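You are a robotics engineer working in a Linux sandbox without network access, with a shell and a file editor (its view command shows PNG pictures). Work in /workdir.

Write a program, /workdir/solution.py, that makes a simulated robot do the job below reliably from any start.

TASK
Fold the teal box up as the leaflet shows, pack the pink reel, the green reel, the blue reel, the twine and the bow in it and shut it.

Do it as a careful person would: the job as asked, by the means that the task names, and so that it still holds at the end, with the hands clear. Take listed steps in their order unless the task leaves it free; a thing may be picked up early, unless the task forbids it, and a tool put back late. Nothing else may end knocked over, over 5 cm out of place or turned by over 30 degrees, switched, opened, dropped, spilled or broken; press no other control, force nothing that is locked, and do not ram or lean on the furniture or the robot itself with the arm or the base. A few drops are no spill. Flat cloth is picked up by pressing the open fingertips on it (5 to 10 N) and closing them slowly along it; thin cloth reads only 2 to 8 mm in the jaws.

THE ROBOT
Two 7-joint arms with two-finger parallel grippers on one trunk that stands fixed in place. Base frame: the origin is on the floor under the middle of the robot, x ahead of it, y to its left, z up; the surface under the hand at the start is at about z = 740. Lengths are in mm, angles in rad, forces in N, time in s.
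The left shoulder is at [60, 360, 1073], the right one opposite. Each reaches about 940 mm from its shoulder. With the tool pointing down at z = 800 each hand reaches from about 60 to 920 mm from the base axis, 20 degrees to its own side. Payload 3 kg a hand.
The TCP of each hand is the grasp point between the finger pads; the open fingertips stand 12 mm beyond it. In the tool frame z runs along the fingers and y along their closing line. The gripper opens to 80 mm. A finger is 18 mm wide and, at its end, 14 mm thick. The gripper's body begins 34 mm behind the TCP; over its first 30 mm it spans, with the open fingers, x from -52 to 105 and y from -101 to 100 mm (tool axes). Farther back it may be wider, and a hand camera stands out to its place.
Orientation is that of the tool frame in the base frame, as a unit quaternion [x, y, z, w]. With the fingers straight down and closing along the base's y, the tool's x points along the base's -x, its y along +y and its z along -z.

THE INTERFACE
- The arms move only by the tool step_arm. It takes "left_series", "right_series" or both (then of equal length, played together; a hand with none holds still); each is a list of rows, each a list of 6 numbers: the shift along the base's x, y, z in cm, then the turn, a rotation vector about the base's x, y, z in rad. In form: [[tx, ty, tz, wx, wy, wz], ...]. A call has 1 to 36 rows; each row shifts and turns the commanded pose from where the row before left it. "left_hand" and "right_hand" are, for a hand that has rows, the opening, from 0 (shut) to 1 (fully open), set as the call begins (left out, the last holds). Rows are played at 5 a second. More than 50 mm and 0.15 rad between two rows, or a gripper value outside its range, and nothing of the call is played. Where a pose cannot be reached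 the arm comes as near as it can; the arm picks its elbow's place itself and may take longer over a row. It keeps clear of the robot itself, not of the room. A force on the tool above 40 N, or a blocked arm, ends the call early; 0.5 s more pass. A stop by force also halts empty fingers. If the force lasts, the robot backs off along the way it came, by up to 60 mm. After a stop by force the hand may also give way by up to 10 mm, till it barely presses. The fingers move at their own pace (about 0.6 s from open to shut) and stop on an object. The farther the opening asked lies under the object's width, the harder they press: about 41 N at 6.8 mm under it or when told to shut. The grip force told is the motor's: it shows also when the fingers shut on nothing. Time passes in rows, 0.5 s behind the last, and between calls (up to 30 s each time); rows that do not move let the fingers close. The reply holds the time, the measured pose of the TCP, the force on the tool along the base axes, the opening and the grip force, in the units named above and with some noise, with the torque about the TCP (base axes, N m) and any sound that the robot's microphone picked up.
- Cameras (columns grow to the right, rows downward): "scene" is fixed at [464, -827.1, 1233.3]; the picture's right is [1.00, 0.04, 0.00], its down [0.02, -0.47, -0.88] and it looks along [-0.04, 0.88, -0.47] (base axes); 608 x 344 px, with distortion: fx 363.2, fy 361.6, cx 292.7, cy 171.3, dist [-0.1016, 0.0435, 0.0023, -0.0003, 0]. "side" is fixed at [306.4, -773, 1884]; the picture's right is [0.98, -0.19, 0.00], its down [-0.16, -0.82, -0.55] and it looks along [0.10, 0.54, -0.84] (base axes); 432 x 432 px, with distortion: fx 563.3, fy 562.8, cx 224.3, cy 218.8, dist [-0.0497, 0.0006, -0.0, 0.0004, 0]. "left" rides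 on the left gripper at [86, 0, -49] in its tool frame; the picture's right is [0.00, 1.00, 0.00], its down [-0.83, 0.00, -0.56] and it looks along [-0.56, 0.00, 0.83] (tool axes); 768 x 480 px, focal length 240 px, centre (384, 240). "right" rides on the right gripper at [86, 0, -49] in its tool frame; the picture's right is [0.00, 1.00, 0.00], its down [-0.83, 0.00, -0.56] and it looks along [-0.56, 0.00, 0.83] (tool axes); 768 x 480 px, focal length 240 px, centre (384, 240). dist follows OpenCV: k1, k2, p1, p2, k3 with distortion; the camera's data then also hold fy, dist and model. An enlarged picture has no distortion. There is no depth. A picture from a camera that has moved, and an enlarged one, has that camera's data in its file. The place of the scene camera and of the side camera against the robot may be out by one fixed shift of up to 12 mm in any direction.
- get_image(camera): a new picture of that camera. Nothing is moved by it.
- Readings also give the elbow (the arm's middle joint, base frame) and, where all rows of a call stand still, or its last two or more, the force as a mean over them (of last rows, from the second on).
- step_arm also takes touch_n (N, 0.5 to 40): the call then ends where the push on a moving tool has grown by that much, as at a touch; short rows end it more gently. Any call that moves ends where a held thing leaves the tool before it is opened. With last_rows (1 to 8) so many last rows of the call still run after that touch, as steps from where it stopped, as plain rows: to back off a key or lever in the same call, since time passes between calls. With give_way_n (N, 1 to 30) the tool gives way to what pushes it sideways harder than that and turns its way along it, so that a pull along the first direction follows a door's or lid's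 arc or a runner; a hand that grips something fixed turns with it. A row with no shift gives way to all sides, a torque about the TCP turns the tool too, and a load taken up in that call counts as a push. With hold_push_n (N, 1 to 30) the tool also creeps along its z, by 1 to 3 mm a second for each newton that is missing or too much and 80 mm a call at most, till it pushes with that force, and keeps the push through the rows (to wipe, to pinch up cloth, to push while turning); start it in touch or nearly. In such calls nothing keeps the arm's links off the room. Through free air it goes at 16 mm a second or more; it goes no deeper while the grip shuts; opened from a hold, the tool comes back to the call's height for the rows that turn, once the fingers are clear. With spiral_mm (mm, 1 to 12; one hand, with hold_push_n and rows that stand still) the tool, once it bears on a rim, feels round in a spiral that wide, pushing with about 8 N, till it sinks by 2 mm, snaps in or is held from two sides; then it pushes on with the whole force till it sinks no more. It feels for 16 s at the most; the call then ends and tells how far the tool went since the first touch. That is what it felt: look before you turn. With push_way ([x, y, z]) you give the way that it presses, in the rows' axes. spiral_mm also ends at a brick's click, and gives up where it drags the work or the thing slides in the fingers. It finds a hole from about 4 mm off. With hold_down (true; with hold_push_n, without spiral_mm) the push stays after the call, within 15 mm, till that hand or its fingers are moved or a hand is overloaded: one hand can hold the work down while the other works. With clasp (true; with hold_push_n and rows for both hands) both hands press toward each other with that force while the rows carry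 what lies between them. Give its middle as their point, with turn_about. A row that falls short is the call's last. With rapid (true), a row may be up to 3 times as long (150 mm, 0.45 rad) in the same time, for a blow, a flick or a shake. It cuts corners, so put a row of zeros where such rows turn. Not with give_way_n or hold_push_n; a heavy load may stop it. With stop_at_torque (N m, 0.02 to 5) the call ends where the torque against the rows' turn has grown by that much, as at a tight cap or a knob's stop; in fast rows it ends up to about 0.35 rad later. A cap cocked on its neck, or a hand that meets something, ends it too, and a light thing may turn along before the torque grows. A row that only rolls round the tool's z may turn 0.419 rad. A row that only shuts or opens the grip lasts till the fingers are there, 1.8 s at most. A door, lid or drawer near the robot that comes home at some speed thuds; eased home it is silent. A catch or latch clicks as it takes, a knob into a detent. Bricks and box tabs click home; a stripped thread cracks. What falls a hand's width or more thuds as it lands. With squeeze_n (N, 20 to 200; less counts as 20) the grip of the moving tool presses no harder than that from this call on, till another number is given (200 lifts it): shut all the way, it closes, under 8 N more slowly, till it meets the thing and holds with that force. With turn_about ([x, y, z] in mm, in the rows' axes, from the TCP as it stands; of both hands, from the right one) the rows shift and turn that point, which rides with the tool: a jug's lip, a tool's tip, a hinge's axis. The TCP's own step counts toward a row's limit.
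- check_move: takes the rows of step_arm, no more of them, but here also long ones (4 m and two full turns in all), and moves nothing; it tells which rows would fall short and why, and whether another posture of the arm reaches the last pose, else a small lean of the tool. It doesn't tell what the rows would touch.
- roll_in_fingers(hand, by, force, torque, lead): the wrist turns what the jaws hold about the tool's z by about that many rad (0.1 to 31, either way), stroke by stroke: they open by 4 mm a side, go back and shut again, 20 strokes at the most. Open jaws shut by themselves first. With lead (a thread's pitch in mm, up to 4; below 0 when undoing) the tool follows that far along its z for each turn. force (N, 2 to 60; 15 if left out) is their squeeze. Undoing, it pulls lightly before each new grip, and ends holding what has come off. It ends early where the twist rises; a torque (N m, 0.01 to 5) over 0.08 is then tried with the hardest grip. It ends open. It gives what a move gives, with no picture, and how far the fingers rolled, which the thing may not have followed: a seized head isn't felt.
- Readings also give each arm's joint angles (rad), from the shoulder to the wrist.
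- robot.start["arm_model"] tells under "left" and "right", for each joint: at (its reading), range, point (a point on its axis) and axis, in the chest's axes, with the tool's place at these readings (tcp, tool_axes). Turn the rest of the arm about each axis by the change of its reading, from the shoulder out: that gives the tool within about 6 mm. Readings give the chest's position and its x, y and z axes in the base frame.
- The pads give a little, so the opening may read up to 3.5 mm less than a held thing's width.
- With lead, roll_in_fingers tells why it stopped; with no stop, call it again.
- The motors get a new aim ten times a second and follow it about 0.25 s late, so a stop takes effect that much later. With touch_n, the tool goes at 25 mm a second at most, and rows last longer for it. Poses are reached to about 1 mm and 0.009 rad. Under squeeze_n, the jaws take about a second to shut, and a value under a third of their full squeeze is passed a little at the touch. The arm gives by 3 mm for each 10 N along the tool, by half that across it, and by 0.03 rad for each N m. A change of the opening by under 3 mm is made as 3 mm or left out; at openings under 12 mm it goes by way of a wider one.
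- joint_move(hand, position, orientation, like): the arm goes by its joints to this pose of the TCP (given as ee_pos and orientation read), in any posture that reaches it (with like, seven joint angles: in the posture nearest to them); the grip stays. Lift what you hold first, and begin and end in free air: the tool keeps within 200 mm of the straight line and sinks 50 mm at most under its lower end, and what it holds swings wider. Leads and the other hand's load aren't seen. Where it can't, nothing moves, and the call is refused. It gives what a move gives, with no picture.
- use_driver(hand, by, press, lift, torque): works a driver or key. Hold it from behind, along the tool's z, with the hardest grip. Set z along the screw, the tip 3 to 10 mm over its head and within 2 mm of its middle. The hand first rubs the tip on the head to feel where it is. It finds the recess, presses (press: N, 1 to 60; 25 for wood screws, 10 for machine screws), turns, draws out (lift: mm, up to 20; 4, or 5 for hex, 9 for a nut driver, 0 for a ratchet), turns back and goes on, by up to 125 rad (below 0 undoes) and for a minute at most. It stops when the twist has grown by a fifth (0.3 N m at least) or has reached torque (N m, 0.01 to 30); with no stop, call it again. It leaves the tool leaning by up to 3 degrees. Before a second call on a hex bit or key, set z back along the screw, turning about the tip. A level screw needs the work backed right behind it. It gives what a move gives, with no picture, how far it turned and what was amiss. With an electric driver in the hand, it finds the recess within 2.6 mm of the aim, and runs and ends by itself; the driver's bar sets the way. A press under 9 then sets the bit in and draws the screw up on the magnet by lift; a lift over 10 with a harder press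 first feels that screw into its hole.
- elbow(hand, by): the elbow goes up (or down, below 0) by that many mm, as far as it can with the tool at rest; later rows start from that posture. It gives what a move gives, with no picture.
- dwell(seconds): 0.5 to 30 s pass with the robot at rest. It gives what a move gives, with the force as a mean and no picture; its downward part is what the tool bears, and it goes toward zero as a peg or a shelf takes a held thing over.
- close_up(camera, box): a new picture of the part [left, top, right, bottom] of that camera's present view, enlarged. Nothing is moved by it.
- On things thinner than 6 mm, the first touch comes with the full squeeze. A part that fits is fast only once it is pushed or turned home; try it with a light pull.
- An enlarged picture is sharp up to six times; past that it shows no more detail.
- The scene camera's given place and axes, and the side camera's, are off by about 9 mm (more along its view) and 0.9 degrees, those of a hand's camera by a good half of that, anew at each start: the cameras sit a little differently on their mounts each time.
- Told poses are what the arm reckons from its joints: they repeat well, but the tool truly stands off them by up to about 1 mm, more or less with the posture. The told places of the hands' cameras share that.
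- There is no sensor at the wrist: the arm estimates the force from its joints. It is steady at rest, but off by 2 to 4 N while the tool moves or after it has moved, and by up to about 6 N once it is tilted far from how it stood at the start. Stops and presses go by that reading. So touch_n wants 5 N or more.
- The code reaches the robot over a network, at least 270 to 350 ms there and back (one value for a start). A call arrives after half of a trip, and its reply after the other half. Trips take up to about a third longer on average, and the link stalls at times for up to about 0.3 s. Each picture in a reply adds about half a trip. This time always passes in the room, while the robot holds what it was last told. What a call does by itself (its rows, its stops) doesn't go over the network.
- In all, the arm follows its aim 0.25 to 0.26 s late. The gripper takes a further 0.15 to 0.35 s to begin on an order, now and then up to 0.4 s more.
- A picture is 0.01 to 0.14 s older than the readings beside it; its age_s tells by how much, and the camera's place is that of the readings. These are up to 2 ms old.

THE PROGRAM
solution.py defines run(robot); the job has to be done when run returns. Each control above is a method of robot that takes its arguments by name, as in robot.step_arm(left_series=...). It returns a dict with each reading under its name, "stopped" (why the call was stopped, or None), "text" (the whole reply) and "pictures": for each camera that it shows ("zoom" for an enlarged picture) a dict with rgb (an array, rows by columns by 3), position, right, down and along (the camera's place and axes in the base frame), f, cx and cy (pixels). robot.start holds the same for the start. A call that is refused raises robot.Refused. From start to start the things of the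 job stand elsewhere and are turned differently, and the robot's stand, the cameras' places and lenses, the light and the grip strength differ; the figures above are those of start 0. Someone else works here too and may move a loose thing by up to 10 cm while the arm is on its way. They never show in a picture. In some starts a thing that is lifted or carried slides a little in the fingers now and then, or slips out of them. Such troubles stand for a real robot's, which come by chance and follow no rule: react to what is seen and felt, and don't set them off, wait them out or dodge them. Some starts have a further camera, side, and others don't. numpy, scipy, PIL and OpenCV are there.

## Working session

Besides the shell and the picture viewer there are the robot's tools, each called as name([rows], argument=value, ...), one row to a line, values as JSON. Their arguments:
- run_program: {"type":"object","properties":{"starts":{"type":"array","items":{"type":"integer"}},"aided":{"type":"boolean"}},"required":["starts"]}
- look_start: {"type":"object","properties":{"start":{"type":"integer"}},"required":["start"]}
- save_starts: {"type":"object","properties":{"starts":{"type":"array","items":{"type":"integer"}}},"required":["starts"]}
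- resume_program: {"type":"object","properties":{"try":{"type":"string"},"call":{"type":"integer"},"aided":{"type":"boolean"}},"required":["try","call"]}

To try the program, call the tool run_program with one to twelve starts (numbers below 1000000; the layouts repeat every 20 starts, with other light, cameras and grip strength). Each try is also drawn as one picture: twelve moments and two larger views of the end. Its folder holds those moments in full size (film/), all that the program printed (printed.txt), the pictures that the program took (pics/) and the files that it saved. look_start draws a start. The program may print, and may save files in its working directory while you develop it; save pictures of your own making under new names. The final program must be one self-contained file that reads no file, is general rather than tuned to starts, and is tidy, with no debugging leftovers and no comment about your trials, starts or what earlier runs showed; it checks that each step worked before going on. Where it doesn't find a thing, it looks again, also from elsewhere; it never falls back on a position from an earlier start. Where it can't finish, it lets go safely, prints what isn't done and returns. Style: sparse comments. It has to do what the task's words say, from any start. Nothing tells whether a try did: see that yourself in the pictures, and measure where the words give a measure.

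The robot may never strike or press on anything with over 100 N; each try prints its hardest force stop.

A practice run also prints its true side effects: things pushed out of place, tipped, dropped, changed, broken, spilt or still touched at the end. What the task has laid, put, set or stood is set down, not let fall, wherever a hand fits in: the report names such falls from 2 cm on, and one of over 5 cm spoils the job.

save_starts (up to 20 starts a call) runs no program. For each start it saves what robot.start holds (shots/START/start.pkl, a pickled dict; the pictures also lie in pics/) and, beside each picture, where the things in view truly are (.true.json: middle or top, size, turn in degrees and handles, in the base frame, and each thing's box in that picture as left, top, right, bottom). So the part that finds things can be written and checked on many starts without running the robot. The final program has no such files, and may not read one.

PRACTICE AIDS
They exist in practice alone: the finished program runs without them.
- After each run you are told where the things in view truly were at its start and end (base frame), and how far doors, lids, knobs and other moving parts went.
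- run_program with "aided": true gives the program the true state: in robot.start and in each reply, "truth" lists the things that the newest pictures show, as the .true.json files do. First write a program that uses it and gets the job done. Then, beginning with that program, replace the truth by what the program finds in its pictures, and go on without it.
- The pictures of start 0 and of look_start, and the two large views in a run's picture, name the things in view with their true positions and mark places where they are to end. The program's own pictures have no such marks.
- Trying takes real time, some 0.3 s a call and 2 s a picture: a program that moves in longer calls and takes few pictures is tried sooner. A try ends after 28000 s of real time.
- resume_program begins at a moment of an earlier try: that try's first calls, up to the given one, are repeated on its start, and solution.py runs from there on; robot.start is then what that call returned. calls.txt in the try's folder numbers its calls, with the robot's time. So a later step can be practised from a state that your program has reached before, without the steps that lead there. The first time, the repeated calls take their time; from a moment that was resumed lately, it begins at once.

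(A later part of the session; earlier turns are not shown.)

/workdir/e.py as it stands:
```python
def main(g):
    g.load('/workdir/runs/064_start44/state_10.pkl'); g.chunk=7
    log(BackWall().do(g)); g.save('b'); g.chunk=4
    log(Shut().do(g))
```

```bash
cd /workdir && cat mk.sh && wc -l *.py
```

```text
#!/bin/bash
cat core.py kin.py vis.py room.py job.py steps.py pack.py main.py dev.py e.py > solution.py; python3 -c "import solution" ; rm -f log.txt
    32 bench.py
    19 clr.py
   219 core.py
    76 dev.py
     4 e.py
   179 job.py
    97 kin.py
     6 lk.py
    33 main.py
    23 mont.py
    55 off.py
   252 pack.py
    12 rect.py
   125 room.py
  1552 solution.py
   274 steps.py
    13 t1.py
    11 t10.py
     9 t2.py
     9 t3.py
    29 t4.py
    21 t4b.py
    24 t5.py
    24 t6.py
     5 t7.py
    10 t8.py
    12 t9.py
    24 top.py
   293 vis.py
  3442 total
```

```bash
cd /workdir && cat core.py kin.py
```

```text
from collections import namedtuple

import cv2
import numpy as np
from scipy.spatial.transform import Rotation as Rot

L, R = 'left', 'right'
SIDE = {L: 1, R: -1}
TABLE = 740.0
NEAREST, FARTHEST = 322.0, 782.0  # the wrist's level distance from its shoulder
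UP = np.array([0.0, 0.0, 1.0])


def vec(*v):
    return np.array(v, float)


def unit(v):
    v = np.asarray(v, float)
    return v / np.linalg.norm(v)


def turn(axis, deg):
    return Rot.from_rotvec(unit(axis) * np.radians(deg)).as_matrix()


def sind(a):
    return np.sin(np.radians(a))


def cosd(a):
    return np.cos(np.radians(a))


def down(azimuth, lean=0.0, toward=0.0):
    """Fingers down, the camera on the side `azimuth`, the wrist leaning toward the side `toward`."""
    x = vec(cosd(azimuth), sind(azimuth), 0)
    upright = np.c_[x, np.cross(-UP, x), -UP]
    return turn((-sind(toward), cosd(toward), 0), lean) @ upright


class Trouble(Exception):
    pass


class Overload(Trouble):
    pass


class Rig:
    """Both arms, commanded in a work frame that lies on the table."""

    def __init__(self, robot):
        self.robot = robot
        self.last = robot.start
        self.origin, self.axes = vec(0, 0, TABLE), np.eye(3)
        self.aim = {h: self.measured(h) for h in (L, R)}
        self.arms = {h: Arm(robot.start, h) for h in (L, R)}

    def set_frame(self, x, y, yaw):
        self.origin, self.axes = vec(x, y, TABLE), turn(UP, yaw)

    def measured(self, hand):
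        return (np.array(self.last[hand + '_ee_pos'], float),
                Rot.from_quat(self.last[hand + '_orientation']).as_matrix())

    def in_frame(self, p):
        return self.axes.T @ (p - self.origin)

    def pos(self, hand):
        return self.in_frame(self.measured(hand)[0])

    def aim_pos(self, hand):
        return self.in_frame(self.aim[hand][0])

    def aim_rot(self, hand):
        return self.axes.T @ self.aim[hand][1]

    def force(self, hand):
        return self.axes.T @ np.array(self.last[hand + '_force'], float)

    def width(self, hand):
        return self.last[hand + '_grip_width']

    def joints(self, hand):
        return np.array(self.last[hand + '_joint angles'], float)

    def outward(self, hand):
        """The level direction from the arm's shoulder to its hand."""
        shoulder = vec(60, 360 if hand == L else -360, 0)
        return self.axes.T @ unit((self.measured(hand)[0] - shoulder) * (1, 1, 0))

    def rows(self, hand, way):
        """Poses, one a row, through way points (position, rotation or None, mm a row)."""
        p0, r0 = self.aim[hand]
        poses = []
        for point in way:
            p, r, step = (*point, 40.0)[:3]
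            p1 = self.origin + self.axes @ np.asarray(p, float)
            r1 = r0 if r is None else self.axes @ r
            rv = Rot.from_matrix(r1 @ r0.T).as_rotvec()
            if np.linalg.norm(rv) > 2 and Rot.from_rotvec(rv / 2).apply(r0[:, 0])[1] * SIDE[hand] < -0.5:
                rv -= 2 * np.pi * unit(rv)  # the camera cannot pass on the other hand's side
            n = int(max(1, np.ceil(np.linalg.norm(p1 - p0) / step), np.ceil(np.linalg.norm(rv) / 0.13)))
            poses += [(p0 + (p1 - p0) * k / n, Rot.from_rotvec(rv * k / n).as_matrix() @ r0)
                      for k in range(1, n + 1)]
            p0, r0 = p1, r1
        return poses

    def clearance(self, plan):
        """The least gap between the two arms along the poses {hand: poses}."""
        paths = {h: [self.joints(h)] + self.arms[h].follow(self.joints(h), plan.get(h, [])) for h in (L, R)}
        bodies = {h: [self.arms[h].spheres(q) for q in paths[h]] for h in (L, R)}
        count = max(map(len, bodies.values()))
        gaps = [gap_between(*[b[min(i, len(b) - 1)] for b in bodies.values()]) for i in range(count)]
        return gaps[0], min(gaps)

    def move(self, ways, grip=None, rest=0, **options):
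        """Plays the ways {hand: way points}; gives why the move was stopped, or None."""
        plan = {h: self.rows(h, way) for h, way in ways.items()}
        n = max(len(p) for p in plan.values()) + rest
        plan = {h: p + p[-1:] * (n - len(p)) for h, p in plan.items()}
        now, least = self.clearance(plan)
        if least < min(now - 2, 0):
            raise Trouble('the arms would run into each other')
        for i in range(0, n, 36):
            args = dict(options)
            for h, poses in plan.items():
                series = []
                for p, r in poses[i:i + 36]:
                    p0, r0 = self.aim[h]
                    series.append(np.r_[(p - p0) / 10, Rot.from_matrix(r @ r0.T).as_rotvec()].tolist())
                    self.aim[h] = (p, r)
                args[h + '_series'] = series
                if grip and h in grip:
                    args[h + '_hand'] = float(np.clip(grip[h] / 80, 0, 1))
            self.last = self.robot.step_arm(**args)
            why = self.last['stopped'] or ('out of reach' if 'out of reach' in self.last['text'] else None)
            if why:
                for h in plan:
                    self.aim[h] = self.measured(h)
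                if 'passed its limit' in why:
                    raise Overload('a hand met more force than it should')
                return why
        return None

    def go(self, hand, *way, grip=None, **options):
        return self.move({hand: way}, None if grip is None else {hand: grip}, **options)

    def sync(self, hand):
        self.aim[hand] = self.measured(hand)

    def travel(self, ways, grip=None):
        """A move through free air that has to arrive."""
        for _ in range(2):
            why = self.move(ways, grip, rest=1)
            late = [h for h in ways if np.linalg.norm(self.measured(h)[0] - self.aim[h][0]) > 2.5]
            if not why and not late:
                return
            if why and 'force' in why:
                break
            for h in late:
                self.sync(h)
            ways = {h: way[-1:] for h, way in ways.items()}
        raise Trouble('an arm did not get where it was sent')

    def swing_elbow(self, hand, swivel=35.0):
        """Swings the elbow outward, which keeps the forearm off the other arm."""
        arm = self.arms[hand]
        for _ in range(4):
            q = self.joints(hand)
            now = arm.swivel(q)
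            like = arm.swing(q, now + np.clip(swivel - now, -20, 20))
            if abs(swivel - now) < 7 or abs(arm.swivel(like) - now) < 4:
                return
            pos, rot = self.measured(hand)
            try:
                self.last = self.robot.joint_move(hand=hand, position=pos.tolist(), like=like.tolist(),
                                                  orientation=Rot.from_matrix(rot).as_quat().tolist())
            except self.robot.Refused:
                return
            self.sync(hand)

    def hover(self, hand, p, rot, grip, height):
        """Goes over the place at a safe height."""
        self.swing_elbow(hand)
        self.travel({hand: [(vec(p[0], p[1], height), rot)]}, {hand: grip})
        self.swing_elbow(hand)

    def sink(self, hand, p, rot):
        above = vec(p[0], p[1], self.aim_pos(hand)[2])
        self.travel({hand: [(above, rot), (p + 30 * UP, rot, 25), (p + 6 * UP, rot, 12), (p, rot, 3)]})

    def rise(self, hand, to=130.0):
        """Takes the hand straight up, out of any contact."""
        def lift():
            p = self.aim_pos(hand)
            self.go(hand, (p + 24 * UP, None, 8), (vec(p[0], p[1], max(to, p[2] + 40)), None), rest=2)

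        try:
            lift()
        except Overload:
            lift()
        self.sync(hand)

    def touch(self, hand, way, reach, step=0.7, force=6.0):
        """Feels along `way`; gives the TCP's place at the touch, or None."""
        why = self.go(hand, (self.aim_pos(hand) + unit(way) * reach, None, step), touch_n=force)
        return self.pos(hand) if why and 'force' in why else None

    def press(self, hand, bias=(0, 0), reach=14.0, force=24.0):
        """Comes down on the work and keeps pressing it to the table."""
        p = self.touch(hand, -UP, reach, step=1.0)
        if p is None:
            raise Trouble('nothing was felt under the holding hand')
        shift = vec(*bias, 0) - 0.1 * force * self.outward(hand)
        self.go(hand, (p + shift, None, np.linalg.norm(shift) / 9.5), rest=2,
                hold_push_n=force, hold_down=True, push_way=[0, 0, -1])
        return p


FOREARM = [(330, 0, 58), (270, 0, 58), (215, 0, 56), (170, 40, 45), (120, 70, 38), (60, 82, 42), (0, 80, 50)]
HAND = ([(0, 0, -245, 46), (0, 0, -165, 46), (0, 0, -125, 46), (0, 65, -125, 32), (0, -65, -125, 32), (86, 0, -49, 22),
         (55, 0, -80, 15), (-34, 0, -82, 22), (0, 0, -5, 20)]
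        + [(0, y, z, 30) for y in (-72, -36, 0, 36, 72) for z in (-62, -92)])


class Arm:
    """An arm's kinematics and its outline as spheres, in the base frame."""

    def __init__(self, start, hand):
        model, chest = start['arm_model'][hand], np.array(start['chest position'])
        self.zero, self.limits = np.array(model['at']), np.array(model['range'])
        self.points, self.axes = np.array(model['point']) + chest, np.array([unit(a) for a in model['axis']])
        self.tcp, self.tool = np.array(model['tcp']) + chest, np.array(model['tool_axes']).T
        self.inward = 1 if hand == R else -1

    def chain(self, q):
        """The joints' points and axes and the tool's place and axes."""
        rot, shift, points, axes = np.eye(3), np.zeros(3), [], []
        steps = Rot.from_rotvec(self.axes * (q - self.zero)[:, None]).as_matrix()
        for point, axis, step in zip(self.points, self.axes, steps):
            points.append(rot @ point + shift)
            axes.append(rot @ axis)
            rot = rot @ step
            shift = points[-1] - rot @ point
        return np.array(points), np.array(axes), rot @ self.tcp + shift, rot @ self.tool

    def jacobian(self, q):
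        points, axes, tcp, tool = self.chain(q)
        return np.c_[np.cross(axes, tcp - points), 300 * axes].T, tcp, tool

    def solve(self, pos, rot, q):
        """The joint angles nearest to q for this pose, or None."""
        for _ in range(40):
            jac, tcp, tool = self.jacobian(q)
            miss = np.r_[pos - tcp, 300 * Rot.from_matrix(rot @ tool.T).as_rotvec()]
            if np.linalg.norm(miss) < 0.5:
                return q
            step = jac.T @ np.linalg.solve(jac @ jac.T + 100 * np.eye(6), miss)
            q = np.clip(q + step / max(1, np.abs(step).max() / 0.4), *self.limits.T)
        return None

    def follow(self, q, poses):
        """The joint angles along the poses, as far as they can be reached."""
        path = []
        for pos, rot in poses:
            q = self.solve(pos, rot, q)
            if q is None:
                break
            path.append(q)
        return path

    def swivel(self, q):
        """How many degrees the elbow is swung outward about the line from shoulder to wrist."""
        points = self.chain(q)[0]
        line, elbow = unit(points[5] - points[1]), points[3] - points[1]
        left = unit(np.cross(UP, line))
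        return np.degrees(np.arctan2(-self.inward * elbow @ left, elbow @ np.cross(line, left)))

    def swing(self, q, swivel):
        """The posture with the same tool pose whose swivel comes nearest to the one given."""
        _, pos, rot = self.jacobian(q)
        for _ in range(60):
            now = self.swivel(q)
            if abs(swivel - now) < 1:
                break
            idle = np.linalg.svd(self.jacobian(q)[0])[2][-1]
            rate = (self.swivel(q + 0.01 * idle) - now) / 0.01
            ahead = self.solve(pos, rot, q + idle * np.clip((swivel - now) / rate, -0.1, 0.1))
            if ahead is None or self.room(ahead) < min(0.08, self.room(q)):
                break
            q = ahead
        return q

    def room(self, q):
        return min((q - self.limits[:, 0]).min(), (self.limits[:, 1] - q).min())

    def spheres(self, q):
        points, axes, tcp, tool = self.chain(q)
        elbow, wrist, side = points[3], points[5], axes[5] * self.inward
        fore = axes[4] * np.sign(axes[4] @ (elbow - wrist))
        head = tcp - 207 * tool[:, 2]
        body = [(elbow, 75)] + [(wrist + t * fore + s * side, r) for t, s, r in FOREARM]
        body += [(wrist + (head - wrist) * k + 5 * side, 50) for k in (0, 0.5, 1)]
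        body += [(tcp + tool @ vec(*p), r) for *p, r in HAND]
        return np.array([p for p, _ in body]), np.array([r for _, r in body], float)


def finger_spheres(pos, rot, gap):
    spots = [(0, s * (gap / 2 + y), z, r) for s in (1, -1) for y, z, r in ((6, 3, 16), (12, -12, 19), (16, -27, 22))]
    return np.array([pos + rot @ vec(*p) for *p, _ in spots]), np.array([r for *_, r in spots], float)


def gap_between(a, b):
    return (np.linalg.norm(a[0][:, None] - b[0], axis=2) - a[1][:, None] - b[1]).min()
```

```bash
cd /workdir && cat vis.py room.py
```

```text
CARD = 3.0
TEAL = 0.31
ANGLES = ['front', 'top', 'inner', 'back', 'lid', 'flap'] + [
    (kind, s) for s in (1, -1) for kind in ('side', 'front ear', 'back ear', 'wing')]


def mirrored(half):
    return half + [(-x, y) for x, y in half[::-1]]


def blank():
    """Each panel's parent, a point of its crease, the way it points and its outline, all lying flat."""
    wing = [(82.6 + 38 * sind(a), 179.7 - 43 * cosd(a)) for a in range(0, 91, 15)] + [(120.6, 260.3), (82.6, 274.8)]
    panels = {
        'base': (None, (0, 0), (0, 1), mirrored([(86.5, -81.5), (86.5, 81.5)])),
        'front': ('base', (0, -81.5), (0, -1), mirrored([(88, -81.5), (88, -128.5)])),
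        'top': ('front', (0, -128.5), (0, -1), mirrored([(86, -128.5), (86, -135.6)])),
        'inner': ('top', (0, -135.6), (0, -1),
                  mirrored([(83.7, -135.6), (80.7, -180.2), (64, -180.2), (62, -183.2), (34, -183.2), (32, -180.2)])),
        'back': ('base', (0, 81.5), (0, 1), mirrored([(85, 81.5), (85, 128.9)])),
        'lid': ('back', (0, 128.9), (0, 1), mirrored([(82.6, 128.9), (82.6, 282.5)])),
        'flap': ('lid', (0, 282.5), (0, 1), mirrored([(76.8, 282.5), (64.8, 320.4)]))}
    for s in (1, -1):
        for kind, parent, crease, out, outline in (
                ('side', 'base', (86.5, 0), (1, 0), [(86.5, -78), (133.4, -78), (133.4, 78), (86.5, 78)]),
                ('front ear', ('side', s), (0, -78), (0, -1), [(90, -78), (90, -137.8), (122, -137.8), (131.5, -117.3), (131.5, -78)]),
                ('back ear', ('side', s), (0, 78), (0, 1), [(90, 78), (90, 132.6), (120, 132.6), (131.5, 114), (131.5, 78)]),
                ('wing', 'lid', (82.6, 0), (1, 0), wing)):
            panels[kind, s] = (parent, *[np.array(v, float) * (s, 1) for v in (crease, out, outline)])
    return panels


class Box:
    """The carton's place on the table and the angle of each crease."""

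    PANELS = blank()

    def __init__(self, pose=(0, 0, 0), angles=None):
        self.pose = np.array(pose, float)
        self.angles = dict(angles or dict.fromkeys(ANGLES, 0.0))

    def frames(self):
        """For each panel the rotation and shift from the flat blank's plane to the base frame."""
        frames = {'base': (turn(UP, self.pose[2]), vec(*self.pose[:2], TABLE + CARD / 2))}
        for name, (parent, crease, out, _) in self.PANELS.items():
            if parent:
                rot, shift = frames[parent]
                bent, crease = rot @ turn((out[1], -out[0], 0), self.angles[name]), vec(*crease, 0)
                frames[name] = bent, shift + (rot - bent) @ crease
        return frames

    def faces(self):
        """The outlines of both faces of each panel."""
        return [np.c_[self.PANELS[name][3], np.full(len(self.PANELS[name][3]), z)] @ rot.T + shift
                for name, (rot, shift) in self.frames().items() for z in (-CARD / 2, CARD / 2)]

    def placed(self, owner, points):
        """Points of the flat blank, each on the panel with that number, in the base frame."""
        rots, shifts = map(np.array, zip(*self.frames().values()))
        return np.einsum('nij,...nj->...ni', rots[owner], points) + shifts[owner]

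    def hides(self, points, eye):
        """Which of the points lie behind a panel."""
        hidden = np.zeros(len(points), bool)
        for number, (rot, shift) in enumerate(self.frames().values()):
            p, e = (points - shift) @ rot, (eye - shift) @ rot
            behind = (p[:, 2] * e[2] < 0) & (abs(p[:, 2]) > 2)
            hidden |= behind & (panel_at(p + (e - p) * p[:, 2:] / np.where(behind, p[:, 2] - e[2], 1)[:, None]) == number)
        return hidden


def panel_map():
    numbers = np.full((600, 400), -1, np.int32)
    for number, (*_, outline) in enumerate(Box.PANELS.values()):
        cv2.fillPoly(numbers, [np.round(np.array(outline) + 200).astype(np.int32)], number)
    return numbers


PANEL_MAP = panel_map()


def panel_at(points):
    """The number of the panel at these points of the flat blank, or -1."""
    x, y = np.round(points[:, :2] + 200).clip(0, (399, 599)).astype(int).T
    return PANEL_MAP[y, x]


def edge_points(spacing=5.0):
    """Points along all panel outlines: the panel's number, the point, the way along and the way out."""
    found = []
    for number, (*_, outline) in enumerate(Box.PANELS.values()):
        corners = np.c_[outline, np.zeros(len(outline))]
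        ahead = np.roll(corners, -1, 0)
        sense = np.sign(np.cross(corners, ahead)[:, 2].sum())
        for a, b in zip(corners, ahead):
            count, along = int(round(np.linalg.norm(b - a) / spacing)) - 1, unit(b - a)
            found += [(number, a + (b - a) * (k + 1) / (count + 1), along, sense * np.cross(along, UP))
                      for k in range(count)]
    return [np.array(column) for column in zip(*found)]


EDGES = edge_points()


def white_of(rgb):
    """The tint of the bright grey parts of a picture, of which the table is the largest."""
    _, saturation, value = cv2.split(cv2.cvtColor(rgb, cv2.COLOR_RGB2HSV))
    grey = saturation <= max(70, np.percentile(saturation, 30))
    colour = np.median(rgb[grey & (value >= np.percentile(value[grey], 35)) & (value < 250)], 0)
    return (colour / colour[1]).astype(np.float32)


class View:
    """One picture of a hand camera. `mount` is the camera's offset from its told place, which all its views share."""

    def __init__(self, picture, mount, white, spheres):
        self.told = np.array(picture['position']), np.c_[picture['right'], picture['down'], picture['along']]
        self.focal, self.middle = picture['f'], vec(picture['cx'], picture['cy']) - 0.5
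        self.mount = mount
        self.rgb = cv2.GaussianBlur(picture['rgb'] / white, (0, 0), 0.8)
        red, green, blue = cv2.split(self.rgb)
        self.red = red
        self.teal = (np.minimum(green, blue) - red) / (np.maximum(green, blue) + 4)
        self.open = self.not_behind(*spheres)

    def camera(self):
        place, axes = self.told
        return place + axes @ self.mount[:3], axes @ Rot.from_rotvec(np.radians(self.mount[3:])).as_matrix()

    def project(self, points):
        place, axes = self.camera()
        local = (points - place) @ axes
        return self.middle + self.focal * local[..., :2] / np.maximum(local[..., 2:], 10)

    def rays(self, pixels):
        local = np.concatenate([(pixels - self.middle) / self.focal, np.ones_like(pixels[..., :1])], -1)
        return local @ self.camera()[1].T

    def on_level(self, pixels, height):
        """Where the pixels' rays meet the level plane that high over the table."""
        place, rays = self.camera()[0], self.rays(np.asarray(pixels, float))
        return place + rays * (TABLE + height - place[2]) / np.minimum(rays[..., 2:], -0.05)

    def not_behind(self, centres, radii):
        """The pixels that none of the robot's spheres covers."""
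        rows, columns = self.red.shape
        rays = self.rays(np.stack(np.meshgrid(np.arange(1.5, columns, 4), np.arange(1.5, rows, 4)), -1))
        centres = centres - self.camera()[0]
        depth = rays / np.linalg.norm(rays, axis=-1, keepdims=True) @ centres.T
        covered = ((depth > 0) & ((centres ** 2).sum(1) - depth ** 2 < radii ** 2)).any(-1)
        covered[-25:] = True
        return cv2.resize((~covered).astype(np.uint8), (columns, rows), interpolation=cv2.INTER_NEAREST)

    def draw(self, outlines, shrink=1):
        mask = np.zeros(self.red[::shrink, ::shrink].shape, np.uint8)
        for outline in outlines:
            cv2.fillPoly(mask, [np.round(self.project(outline) * 16 / shrink).astype(np.int32)], 1, shift=4)
        return mask


def sample(image, pixels, border=cv2.BORDER_CONSTANT):
    pixels = pixels.astype(np.float32).reshape(len(pixels), -1, 2)
    return cv2.remap(image.astype(np.float32), pixels[..., 0], pixels[..., 1], cv2.INTER_LINEAR, borderMode=border)


def match_outline(view, box, reach):
    """Pairs the box's outline and its brown rims with teal edges within `reach` pixels. Gives the pairs and how many were tried."""
    owner, points, along, out = EDGES
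    eye = view.camera()[0]
    places = box.placed(owner, np.array([points + shift for shift in (0, along, out, UP)]))
    middle, ahead, outer, upper = view.project(places)
    normal = (ahead - middle)[:, ::-1] * (1, -1)
    normal /= np.linalg.norm(normal, axis=1, keepdims=True) + 1e-9
    inward = ((outer - middle) * normal).sum(1)
    normal *= np.sign(inward)[:, None]
    thick = CARD * ((upper - middle) * normal).sum(1)
    rim = (panel_at(points + 2 * out) < 0) & ((places[2] - places[0])[:, 2] > 0.45)
    facing = ((eye - places[0]) * (places[3] - places[0])).sum(1) / np.linalg.norm(eye - places[0], axis=1)
    face = CARD / 2 * np.sign(np.where(rim, facing, thick))[:, None]
    pixels, points = middle + (upper - middle) * face, points + face * UP

    def across(image, steps):
        return sample(image, pixels[:, None] + np.asarray(steps)[:, None] * normal[:, None])

    drawn = view.draw(box.faces())
    outline = (across(drawn, (2.5, 4, 6)).max(1) < 0.3) & (across(drawn, (-3, -5)).min(1) > 0.7)
    plain_rim = (outline | (abs(thick) > 2.2)) & (abs(facing) > 0.12) & ~box.hides(places[0], eye)
    tried = np.where(rim, plain_rim, outline) & (across(view.open, (-5, 0, 5)).min(1) > 0.9)
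    steps = np.arange(-reach - 3, reach + 3.1, 0.5)
    teal, red = across(view.teal, steps), across(view.red, steps)
    rise = red[:, 7:-5] - red[:, 5:-7]
    beyond = np.where(rim[:, None], np.minimum(teal[:, 9:-3], teal[:, 12:]), teal[:, 12:])
    edge = (teal[:, :-12] > TEAL) & (beyond < TEAL) & (across(view.open, steps[6:-6]) > 0.9)
    edge = (cv2.dilate(edge.astype(np.uint8), np.ones((1, 5))) > 0) & (rise >= cv2.dilate(rise, np.ones((1, 5))))
    best = (edge * np.minimum(rise, 10) / (1 + (steps[6:-6] / reach) ** 2)).argmax(1).clip(1, rise.shape[1] - 2)
    before, peak, after = (rise[np.arange(len(best)), best + k] for k in (-1, 0, 1))
    offset = steps[best + 6] + 0.25 * np.clip((after - before) / np.maximum(2 * peak - before - after, 1e-3), -1, 1)
    found = tried & edge[np.arange(len(best)), best] & (peak > 3)
    view.dbg=pixels,tried,found,offset
    return (owner[found], points[found], (pixels + offset[:, None] * normal)[found], normal[found]), tried.sum()


class Fit(namedtuple('Fit', 'box good bad')):
    @property
    def score(self):
        return self.good - self.bad

    @property
    def sound(self):
        return self.good >= 20 and self.good > 1.5 * self.bad


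def fit_box(views, box, slack, mounts=(), reaches=(12, 6, 3, 3), play=10.0):
    """Fits the pose, the angles in `slack` (name: spread) and the camera mounts to the views.
    Gives the box, and how many points of its outline the views confirm and how many they don't."""
    names = list(slack)
    first = np.r_[box.pose, [box.angles[n] for n in names], np.zeros(6 * len(mounts))]
    spread = np.r_[play, play, 0.4 * play, list(slack.values()), [5, 5, 5, 0.6, 0.6, 0.6] * len(mounts)]

    def unpack(values):
        for mount, part in zip(mounts, values[3 + len(names):].reshape(-1, 6)):
            mount[:] = part
        return Box(values[:3], {**box.angles, **dict(zip(names, values[3:]))})

    def misses(values):
        now = unpack(values)
        return np.concatenate([((view.project(now.placed(owner, points)) - pixels) * normal).sum(1)
                               for view, ((owner, points, pixels, normal), _) in zip(views, pairs)])

    values = first.copy()
    for reach in reaches:
        pairs = [match_outline(view, unpack(values), reach) for view in views]
        miss = misses(values)
        slope = np.array([(misses(values + 0.01 * e) - miss) / 0.01 for e in np.eye(len(values))]).T
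        step = np.zeros(len(values))
        for scale in (1, 0.5, 0.3, 0.2, 0.2):
            weighted = 0.06 * slope.T / (1 + ((miss + slope @ step) / (scale * reach)) ** 2)
            step = np.linalg.solve(weighted @ slope + np.diag(spread ** -2.0), (first - values) / spread ** 2 - weighted @ miss)
        values += step
    good = (np.abs(misses(values)) < 1.8).sum()
    return Fit(unpack(values), good, sum(count for _, count in pairs) - good)


def search_box(view, angles):
    """Boxes with these angles that cover one of the large teal patches, the best of each quarter turn."""
    _, labels, stats, _ = cv2.connectedComponentsWithStats(((view.teal > TEAL) & (view.open > 0)).astype(np.uint8))
    shown, best = view.open[::4, ::4], {}

    def middle(mask):
        return view.on_level(4 * np.argwhere(mask).mean(0)[::-1], 0)[:2]

    for label in 1 + np.argsort(-stats[1:, cv2.CC_STAT_AREA])[:2]:
        patch = labels[::4, ::4] == label
        for yaw in range(0, 360, 6) if patch.sum() > 100 else ():
            box, quarter = Box((*middle(patch), yaw), angles), (yaw + 45) % 360 // 90
            for _ in range(4):
                drawn = (view.draw(box.faces(), 4) & shown) > 0
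                overlap = (drawn & patch).sum() / (drawn | patch).sum()
                if overlap > best.get(quarter, (0.4,))[0]:
                    best[quarter] = overlap, Box(box.pose, angles)
                if drawn.any():
                    box.pose[:2] += middle(patch) - middle(drawn)
    return [box for _, box in best.values()]


# The middle and spread of each thing's hue, and its least saturation.
THINGS = {'pink reel': (-21, 9, 0.3), 'green reel': (132, 22, 0.4), 'blue reel': (227, 12, 0.45), 'twine': (30, 7, 0.4),
          'bow': (-2, 9, 0.45)}
THING_WIDTH, THING_HEIGHT = 44.0, 19.0


def find_thing(view, name, floor):
    """The middles of the patches in the view that have this thing's colour and size, if it stands on that height."""
    hue, saturation, _ = cv2.split(cv2.cvtColor(view.rgb, cv2.COLOR_RGB2HSV))
    middle, spread, least = THINGS[name]
    mask = (abs((hue - middle + 180) % 360 - 180) < spread) & (saturation > least) & (view.open > 0)
    mask = opened(~opened(~mask, 1), 2)
    ring = np.array([(cosd(a), sind(a), z) for a in range(0, 360, 15) for z in (-1, 1)]) * (THING_WIDTH, THING_WIDTH, THING_HEIGHT) / 2

    def extent(pixels):
        flat = view.on_level(pixels, floor + THING_HEIGHT / 2)[:, :2].astype(np.float32)
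        centre, sides, _ = cv2.minAreaRect(flat)
        return vec(*centre, TABLE + floor + THING_HEIGHT / 2), np.sort(sides)

    found = []
    for contour in cv2.findContours(mask.astype(np.uint8), cv2.RETR_EXTERNAL, cv2.CHAIN_APPROX_NONE)[0]:
        centre, sides = extent(contour[:, 0])
        drawn, expected = extent(view.project(centre + ring))
        if (0.52 * expected < sides).all() and (sides < 1.25 * expected).all():
            found.append((np.abs(sides - expected).sum(), 2 * centre - drawn))
    return [centre for _, centre in sorted(found, key=lambda item: item[0])]


def disc(radius):
    return cv2.getStructuringElement(cv2.MORPH_ELLIPSE, (2 * radius + 1, 2 * radius + 1))


def hull(mask):
    filled = np.zeros(mask.shape, np.uint8)
    if mask.any():
        cv2.fillConvexPoly(filled, cv2.convexHull(cv2.findNonZero(mask.astype(np.uint8))), 1)
    return filled > 0


def largest(mask):
    count, labels, stats, _ = cv2.connectedComponentsWithStats(mask.astype(np.uint8), connectivity=4)
    return labels == 1 + stats[1:, cv2.CC_STAT_AREA].argmax() if count > 1 else labels > 0


def opened(mask, radius):
    return cv2.morphologyEx(mask.astype(np.uint8), cv2.MORPH_OPEN, disc(radius)) > 0


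def grown(mask, radius):
    return cv2.dilate(mask.astype(np.uint8), disc(radius)) > 0


class Room:
    """A map of the table. For each cell it tells how far it is to the table's edge, to any thing and to a tall one."""

    CELL, CORNER, SHAPE = 4.0, vec(150, -760), (210, 320)

    def __init__(self, views, box):
        cells = np.stack(np.indices(self.SHAPE), -1) * self.CELL + self.CORNER
        cells = np.concatenate([cells, np.full((*self.SHAPE, 1), TABLE)], -1)
        slate, carton = np.zeros((2, *self.SHAPE), bool)
        votes = np.zeros(self.SHAPE)
        for view in views:
            pixels = view.project(cells)
            seen = sample(view.open, pixels) > 0.99
            covered = sample(view.draw(box.faces()), pixels) > 0.5
            logs = cv2.GaussianBlur(np.log(view.rgb + 6), (0, 0), 1.0)
            steep = np.hypot(*np.gradient(logs[..., 1]))
            logs = sample(logs, pixels)
            tint = logs - logs[..., 1:2] * (1, 0, 1)
            around = grown(covered, 9) & ~grown(covered, 3) & seen
            if around.sum() < 200:
                continue
            red, light, blue = np.moveaxis(tint - np.median(tint[around], 0), -1, 0)
            plain = opened((np.hypot(red, blue) < 0.09) & (light > -0.7) & (sample(steep, pixels) < 0.02), 2)
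            votes += seen * np.where(plain, 1, -1.8)
            slate |= seen & (blue - red > 0.12) & (light < -0.25) & (sample(view.teal, pixels) < TEAL) & ~grown(covered, 2)
            carton |= covered & seen
        table = votes > 0
        share = table.sum(1) / (~grown(carton, 3)).sum(1)
        table[:np.convolve(share, [1] * 5 + [-1] * 5, 'same')[:100].argmax() - 1] = False
        free = largest(opened(table | grown(carton, 4), 6))
        top = hull(table & free)
        board = grown(hull(largest(opened(slate & top, 3))), 1)
        count, labels = cv2.connectedComponents(opened(top & ~free & ~grown(board, 4), 6).astype(np.uint8))
        tall = np.any([hull(labels == n) for n in range(1, count) if (labels == n).sum() > 400] + [top & False], 0)
        self.to_edge = self.distance(~top)
        self.to_thing = self.distance(opened(top & ~free, 2) | board | tall)
        self.to_tall = self.distance(tall)

    def distance(self, mask):
        outside, inside = (cv2.distanceTransform(m.astype(np.uint8), cv2.DIST_L2, 5) for m in (~mask, mask))
        return self.CELL * (outside - inside)

    def read(self, table, points):
        return sample(table, ((points[..., :2] - self.CORNER) / self.CELL)[..., ::-1], cv2.BORDER_REPLICATE)

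    def clearance(self, points, low=34):
        """For each row of points (x, y, height), their least distance from the things, which are `low` or tall and leaning back."""
        leaning = self.read(self.to_tall, points - points[..., 2:] * vec(0.55, 0, 0))
        return np.where(points[..., 2] < low, self.read(self.to_thing, points), leaning).min(-1)


def at_poses(poses, points):
    """Points of the box's frame for each of the box's poses, as (x, y, height)."""
    x, y, z = np.asarray(points, float).T
    cos, sin = cosd(poses[:, 2:]), sind(poses[:, 2:])
    return np.stack(np.broadcast_arrays(poses[:, :1] + cos * x - sin * y, poses[:, 1:2] + sin * x + cos * y, z), -1)


HAND_CORNERS = np.array([(x, y, -34) for x in (-32, 32) for y in (-100, -50, 0, 50, 100)]
                        + [(98, 0, -37), (-52, 0, -65)] + [(x, y, 12) for x in (-9, 9) for y in (-13, 13)])


def margin(room, poses, stations):
    """For each pose of the box, by how many mm the hands could stand at the stations (hand, TCP, rotation)."""
    margins = []
    for hand, tcp, rot in stations:
        spots = at_poses(poses, [tcp, tcp - 207 * rot[:, 2]])
        reach = np.linalg.norm(spots[:, 1, :2] - (60, 360 * SIDE[hand]), axis=1)
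        margins += [reach - NEAREST, FARTHEST - reach, room.clearance(at_poses(poses, tcp + HAND_CORNERS @ rot.T))]
        if tcp[2] < 20:
            margins.append(room.read(room.to_edge, spots)[:, 0] - (4 if tcp[2] < 13 else 50))
    return np.min(margins, 0)


def outline_of(box):
    corners = Box((0, 0, 0), box.angles).placed(*EDGES[:2])[::3]
    return corners - TABLE * UP


def choose_place(room, box, steps):
    """The pose to slide the box to, at which many of the next steps (stations, range of yaw) can be done; or None."""
    poses = np.stack(np.meshgrid(np.arange(380, 680, 8.0), np.arange(-380, 80, 10.0), np.arange(160, 216, 5.0)), -1).reshape(-1, 3)
    outline = outline_of(box)
    least, count = np.full(len(poses), 18.0), np.zeros(len(poses))
    going = np.flatnonzero(room.clearance(at_poses(poses, outline)) > 5)
    for stations, (low, high) in steps:
        going = going[(low <= poses[going, 2]) & (poses[going, 2] <= high)]
        if not len(going):
            break
        spare = margin(room, poses[going], stations)
        going, spare = going[spare > 4], spare[spare > 4]
        least[going] = np.minimum(least[going], spare)
        count[going] += 1
    merit = 5 * count + least - 0.3 * abs(poses[:, 2] - 180) - 0.03 * np.linalg.norm(poses[:, :2] - box.pose[:2], axis=1)
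    allowed = min(room.clearance(at_poses(box.pose[None], outline))[0] - 2, 3)
    for best in np.argsort(-merit):
        if count[best] and room.clearance(at_poses(np.linspace(box.pose, poses[best], 20), outline)).min() >= allowed:
            return poses[best]
    return None
```

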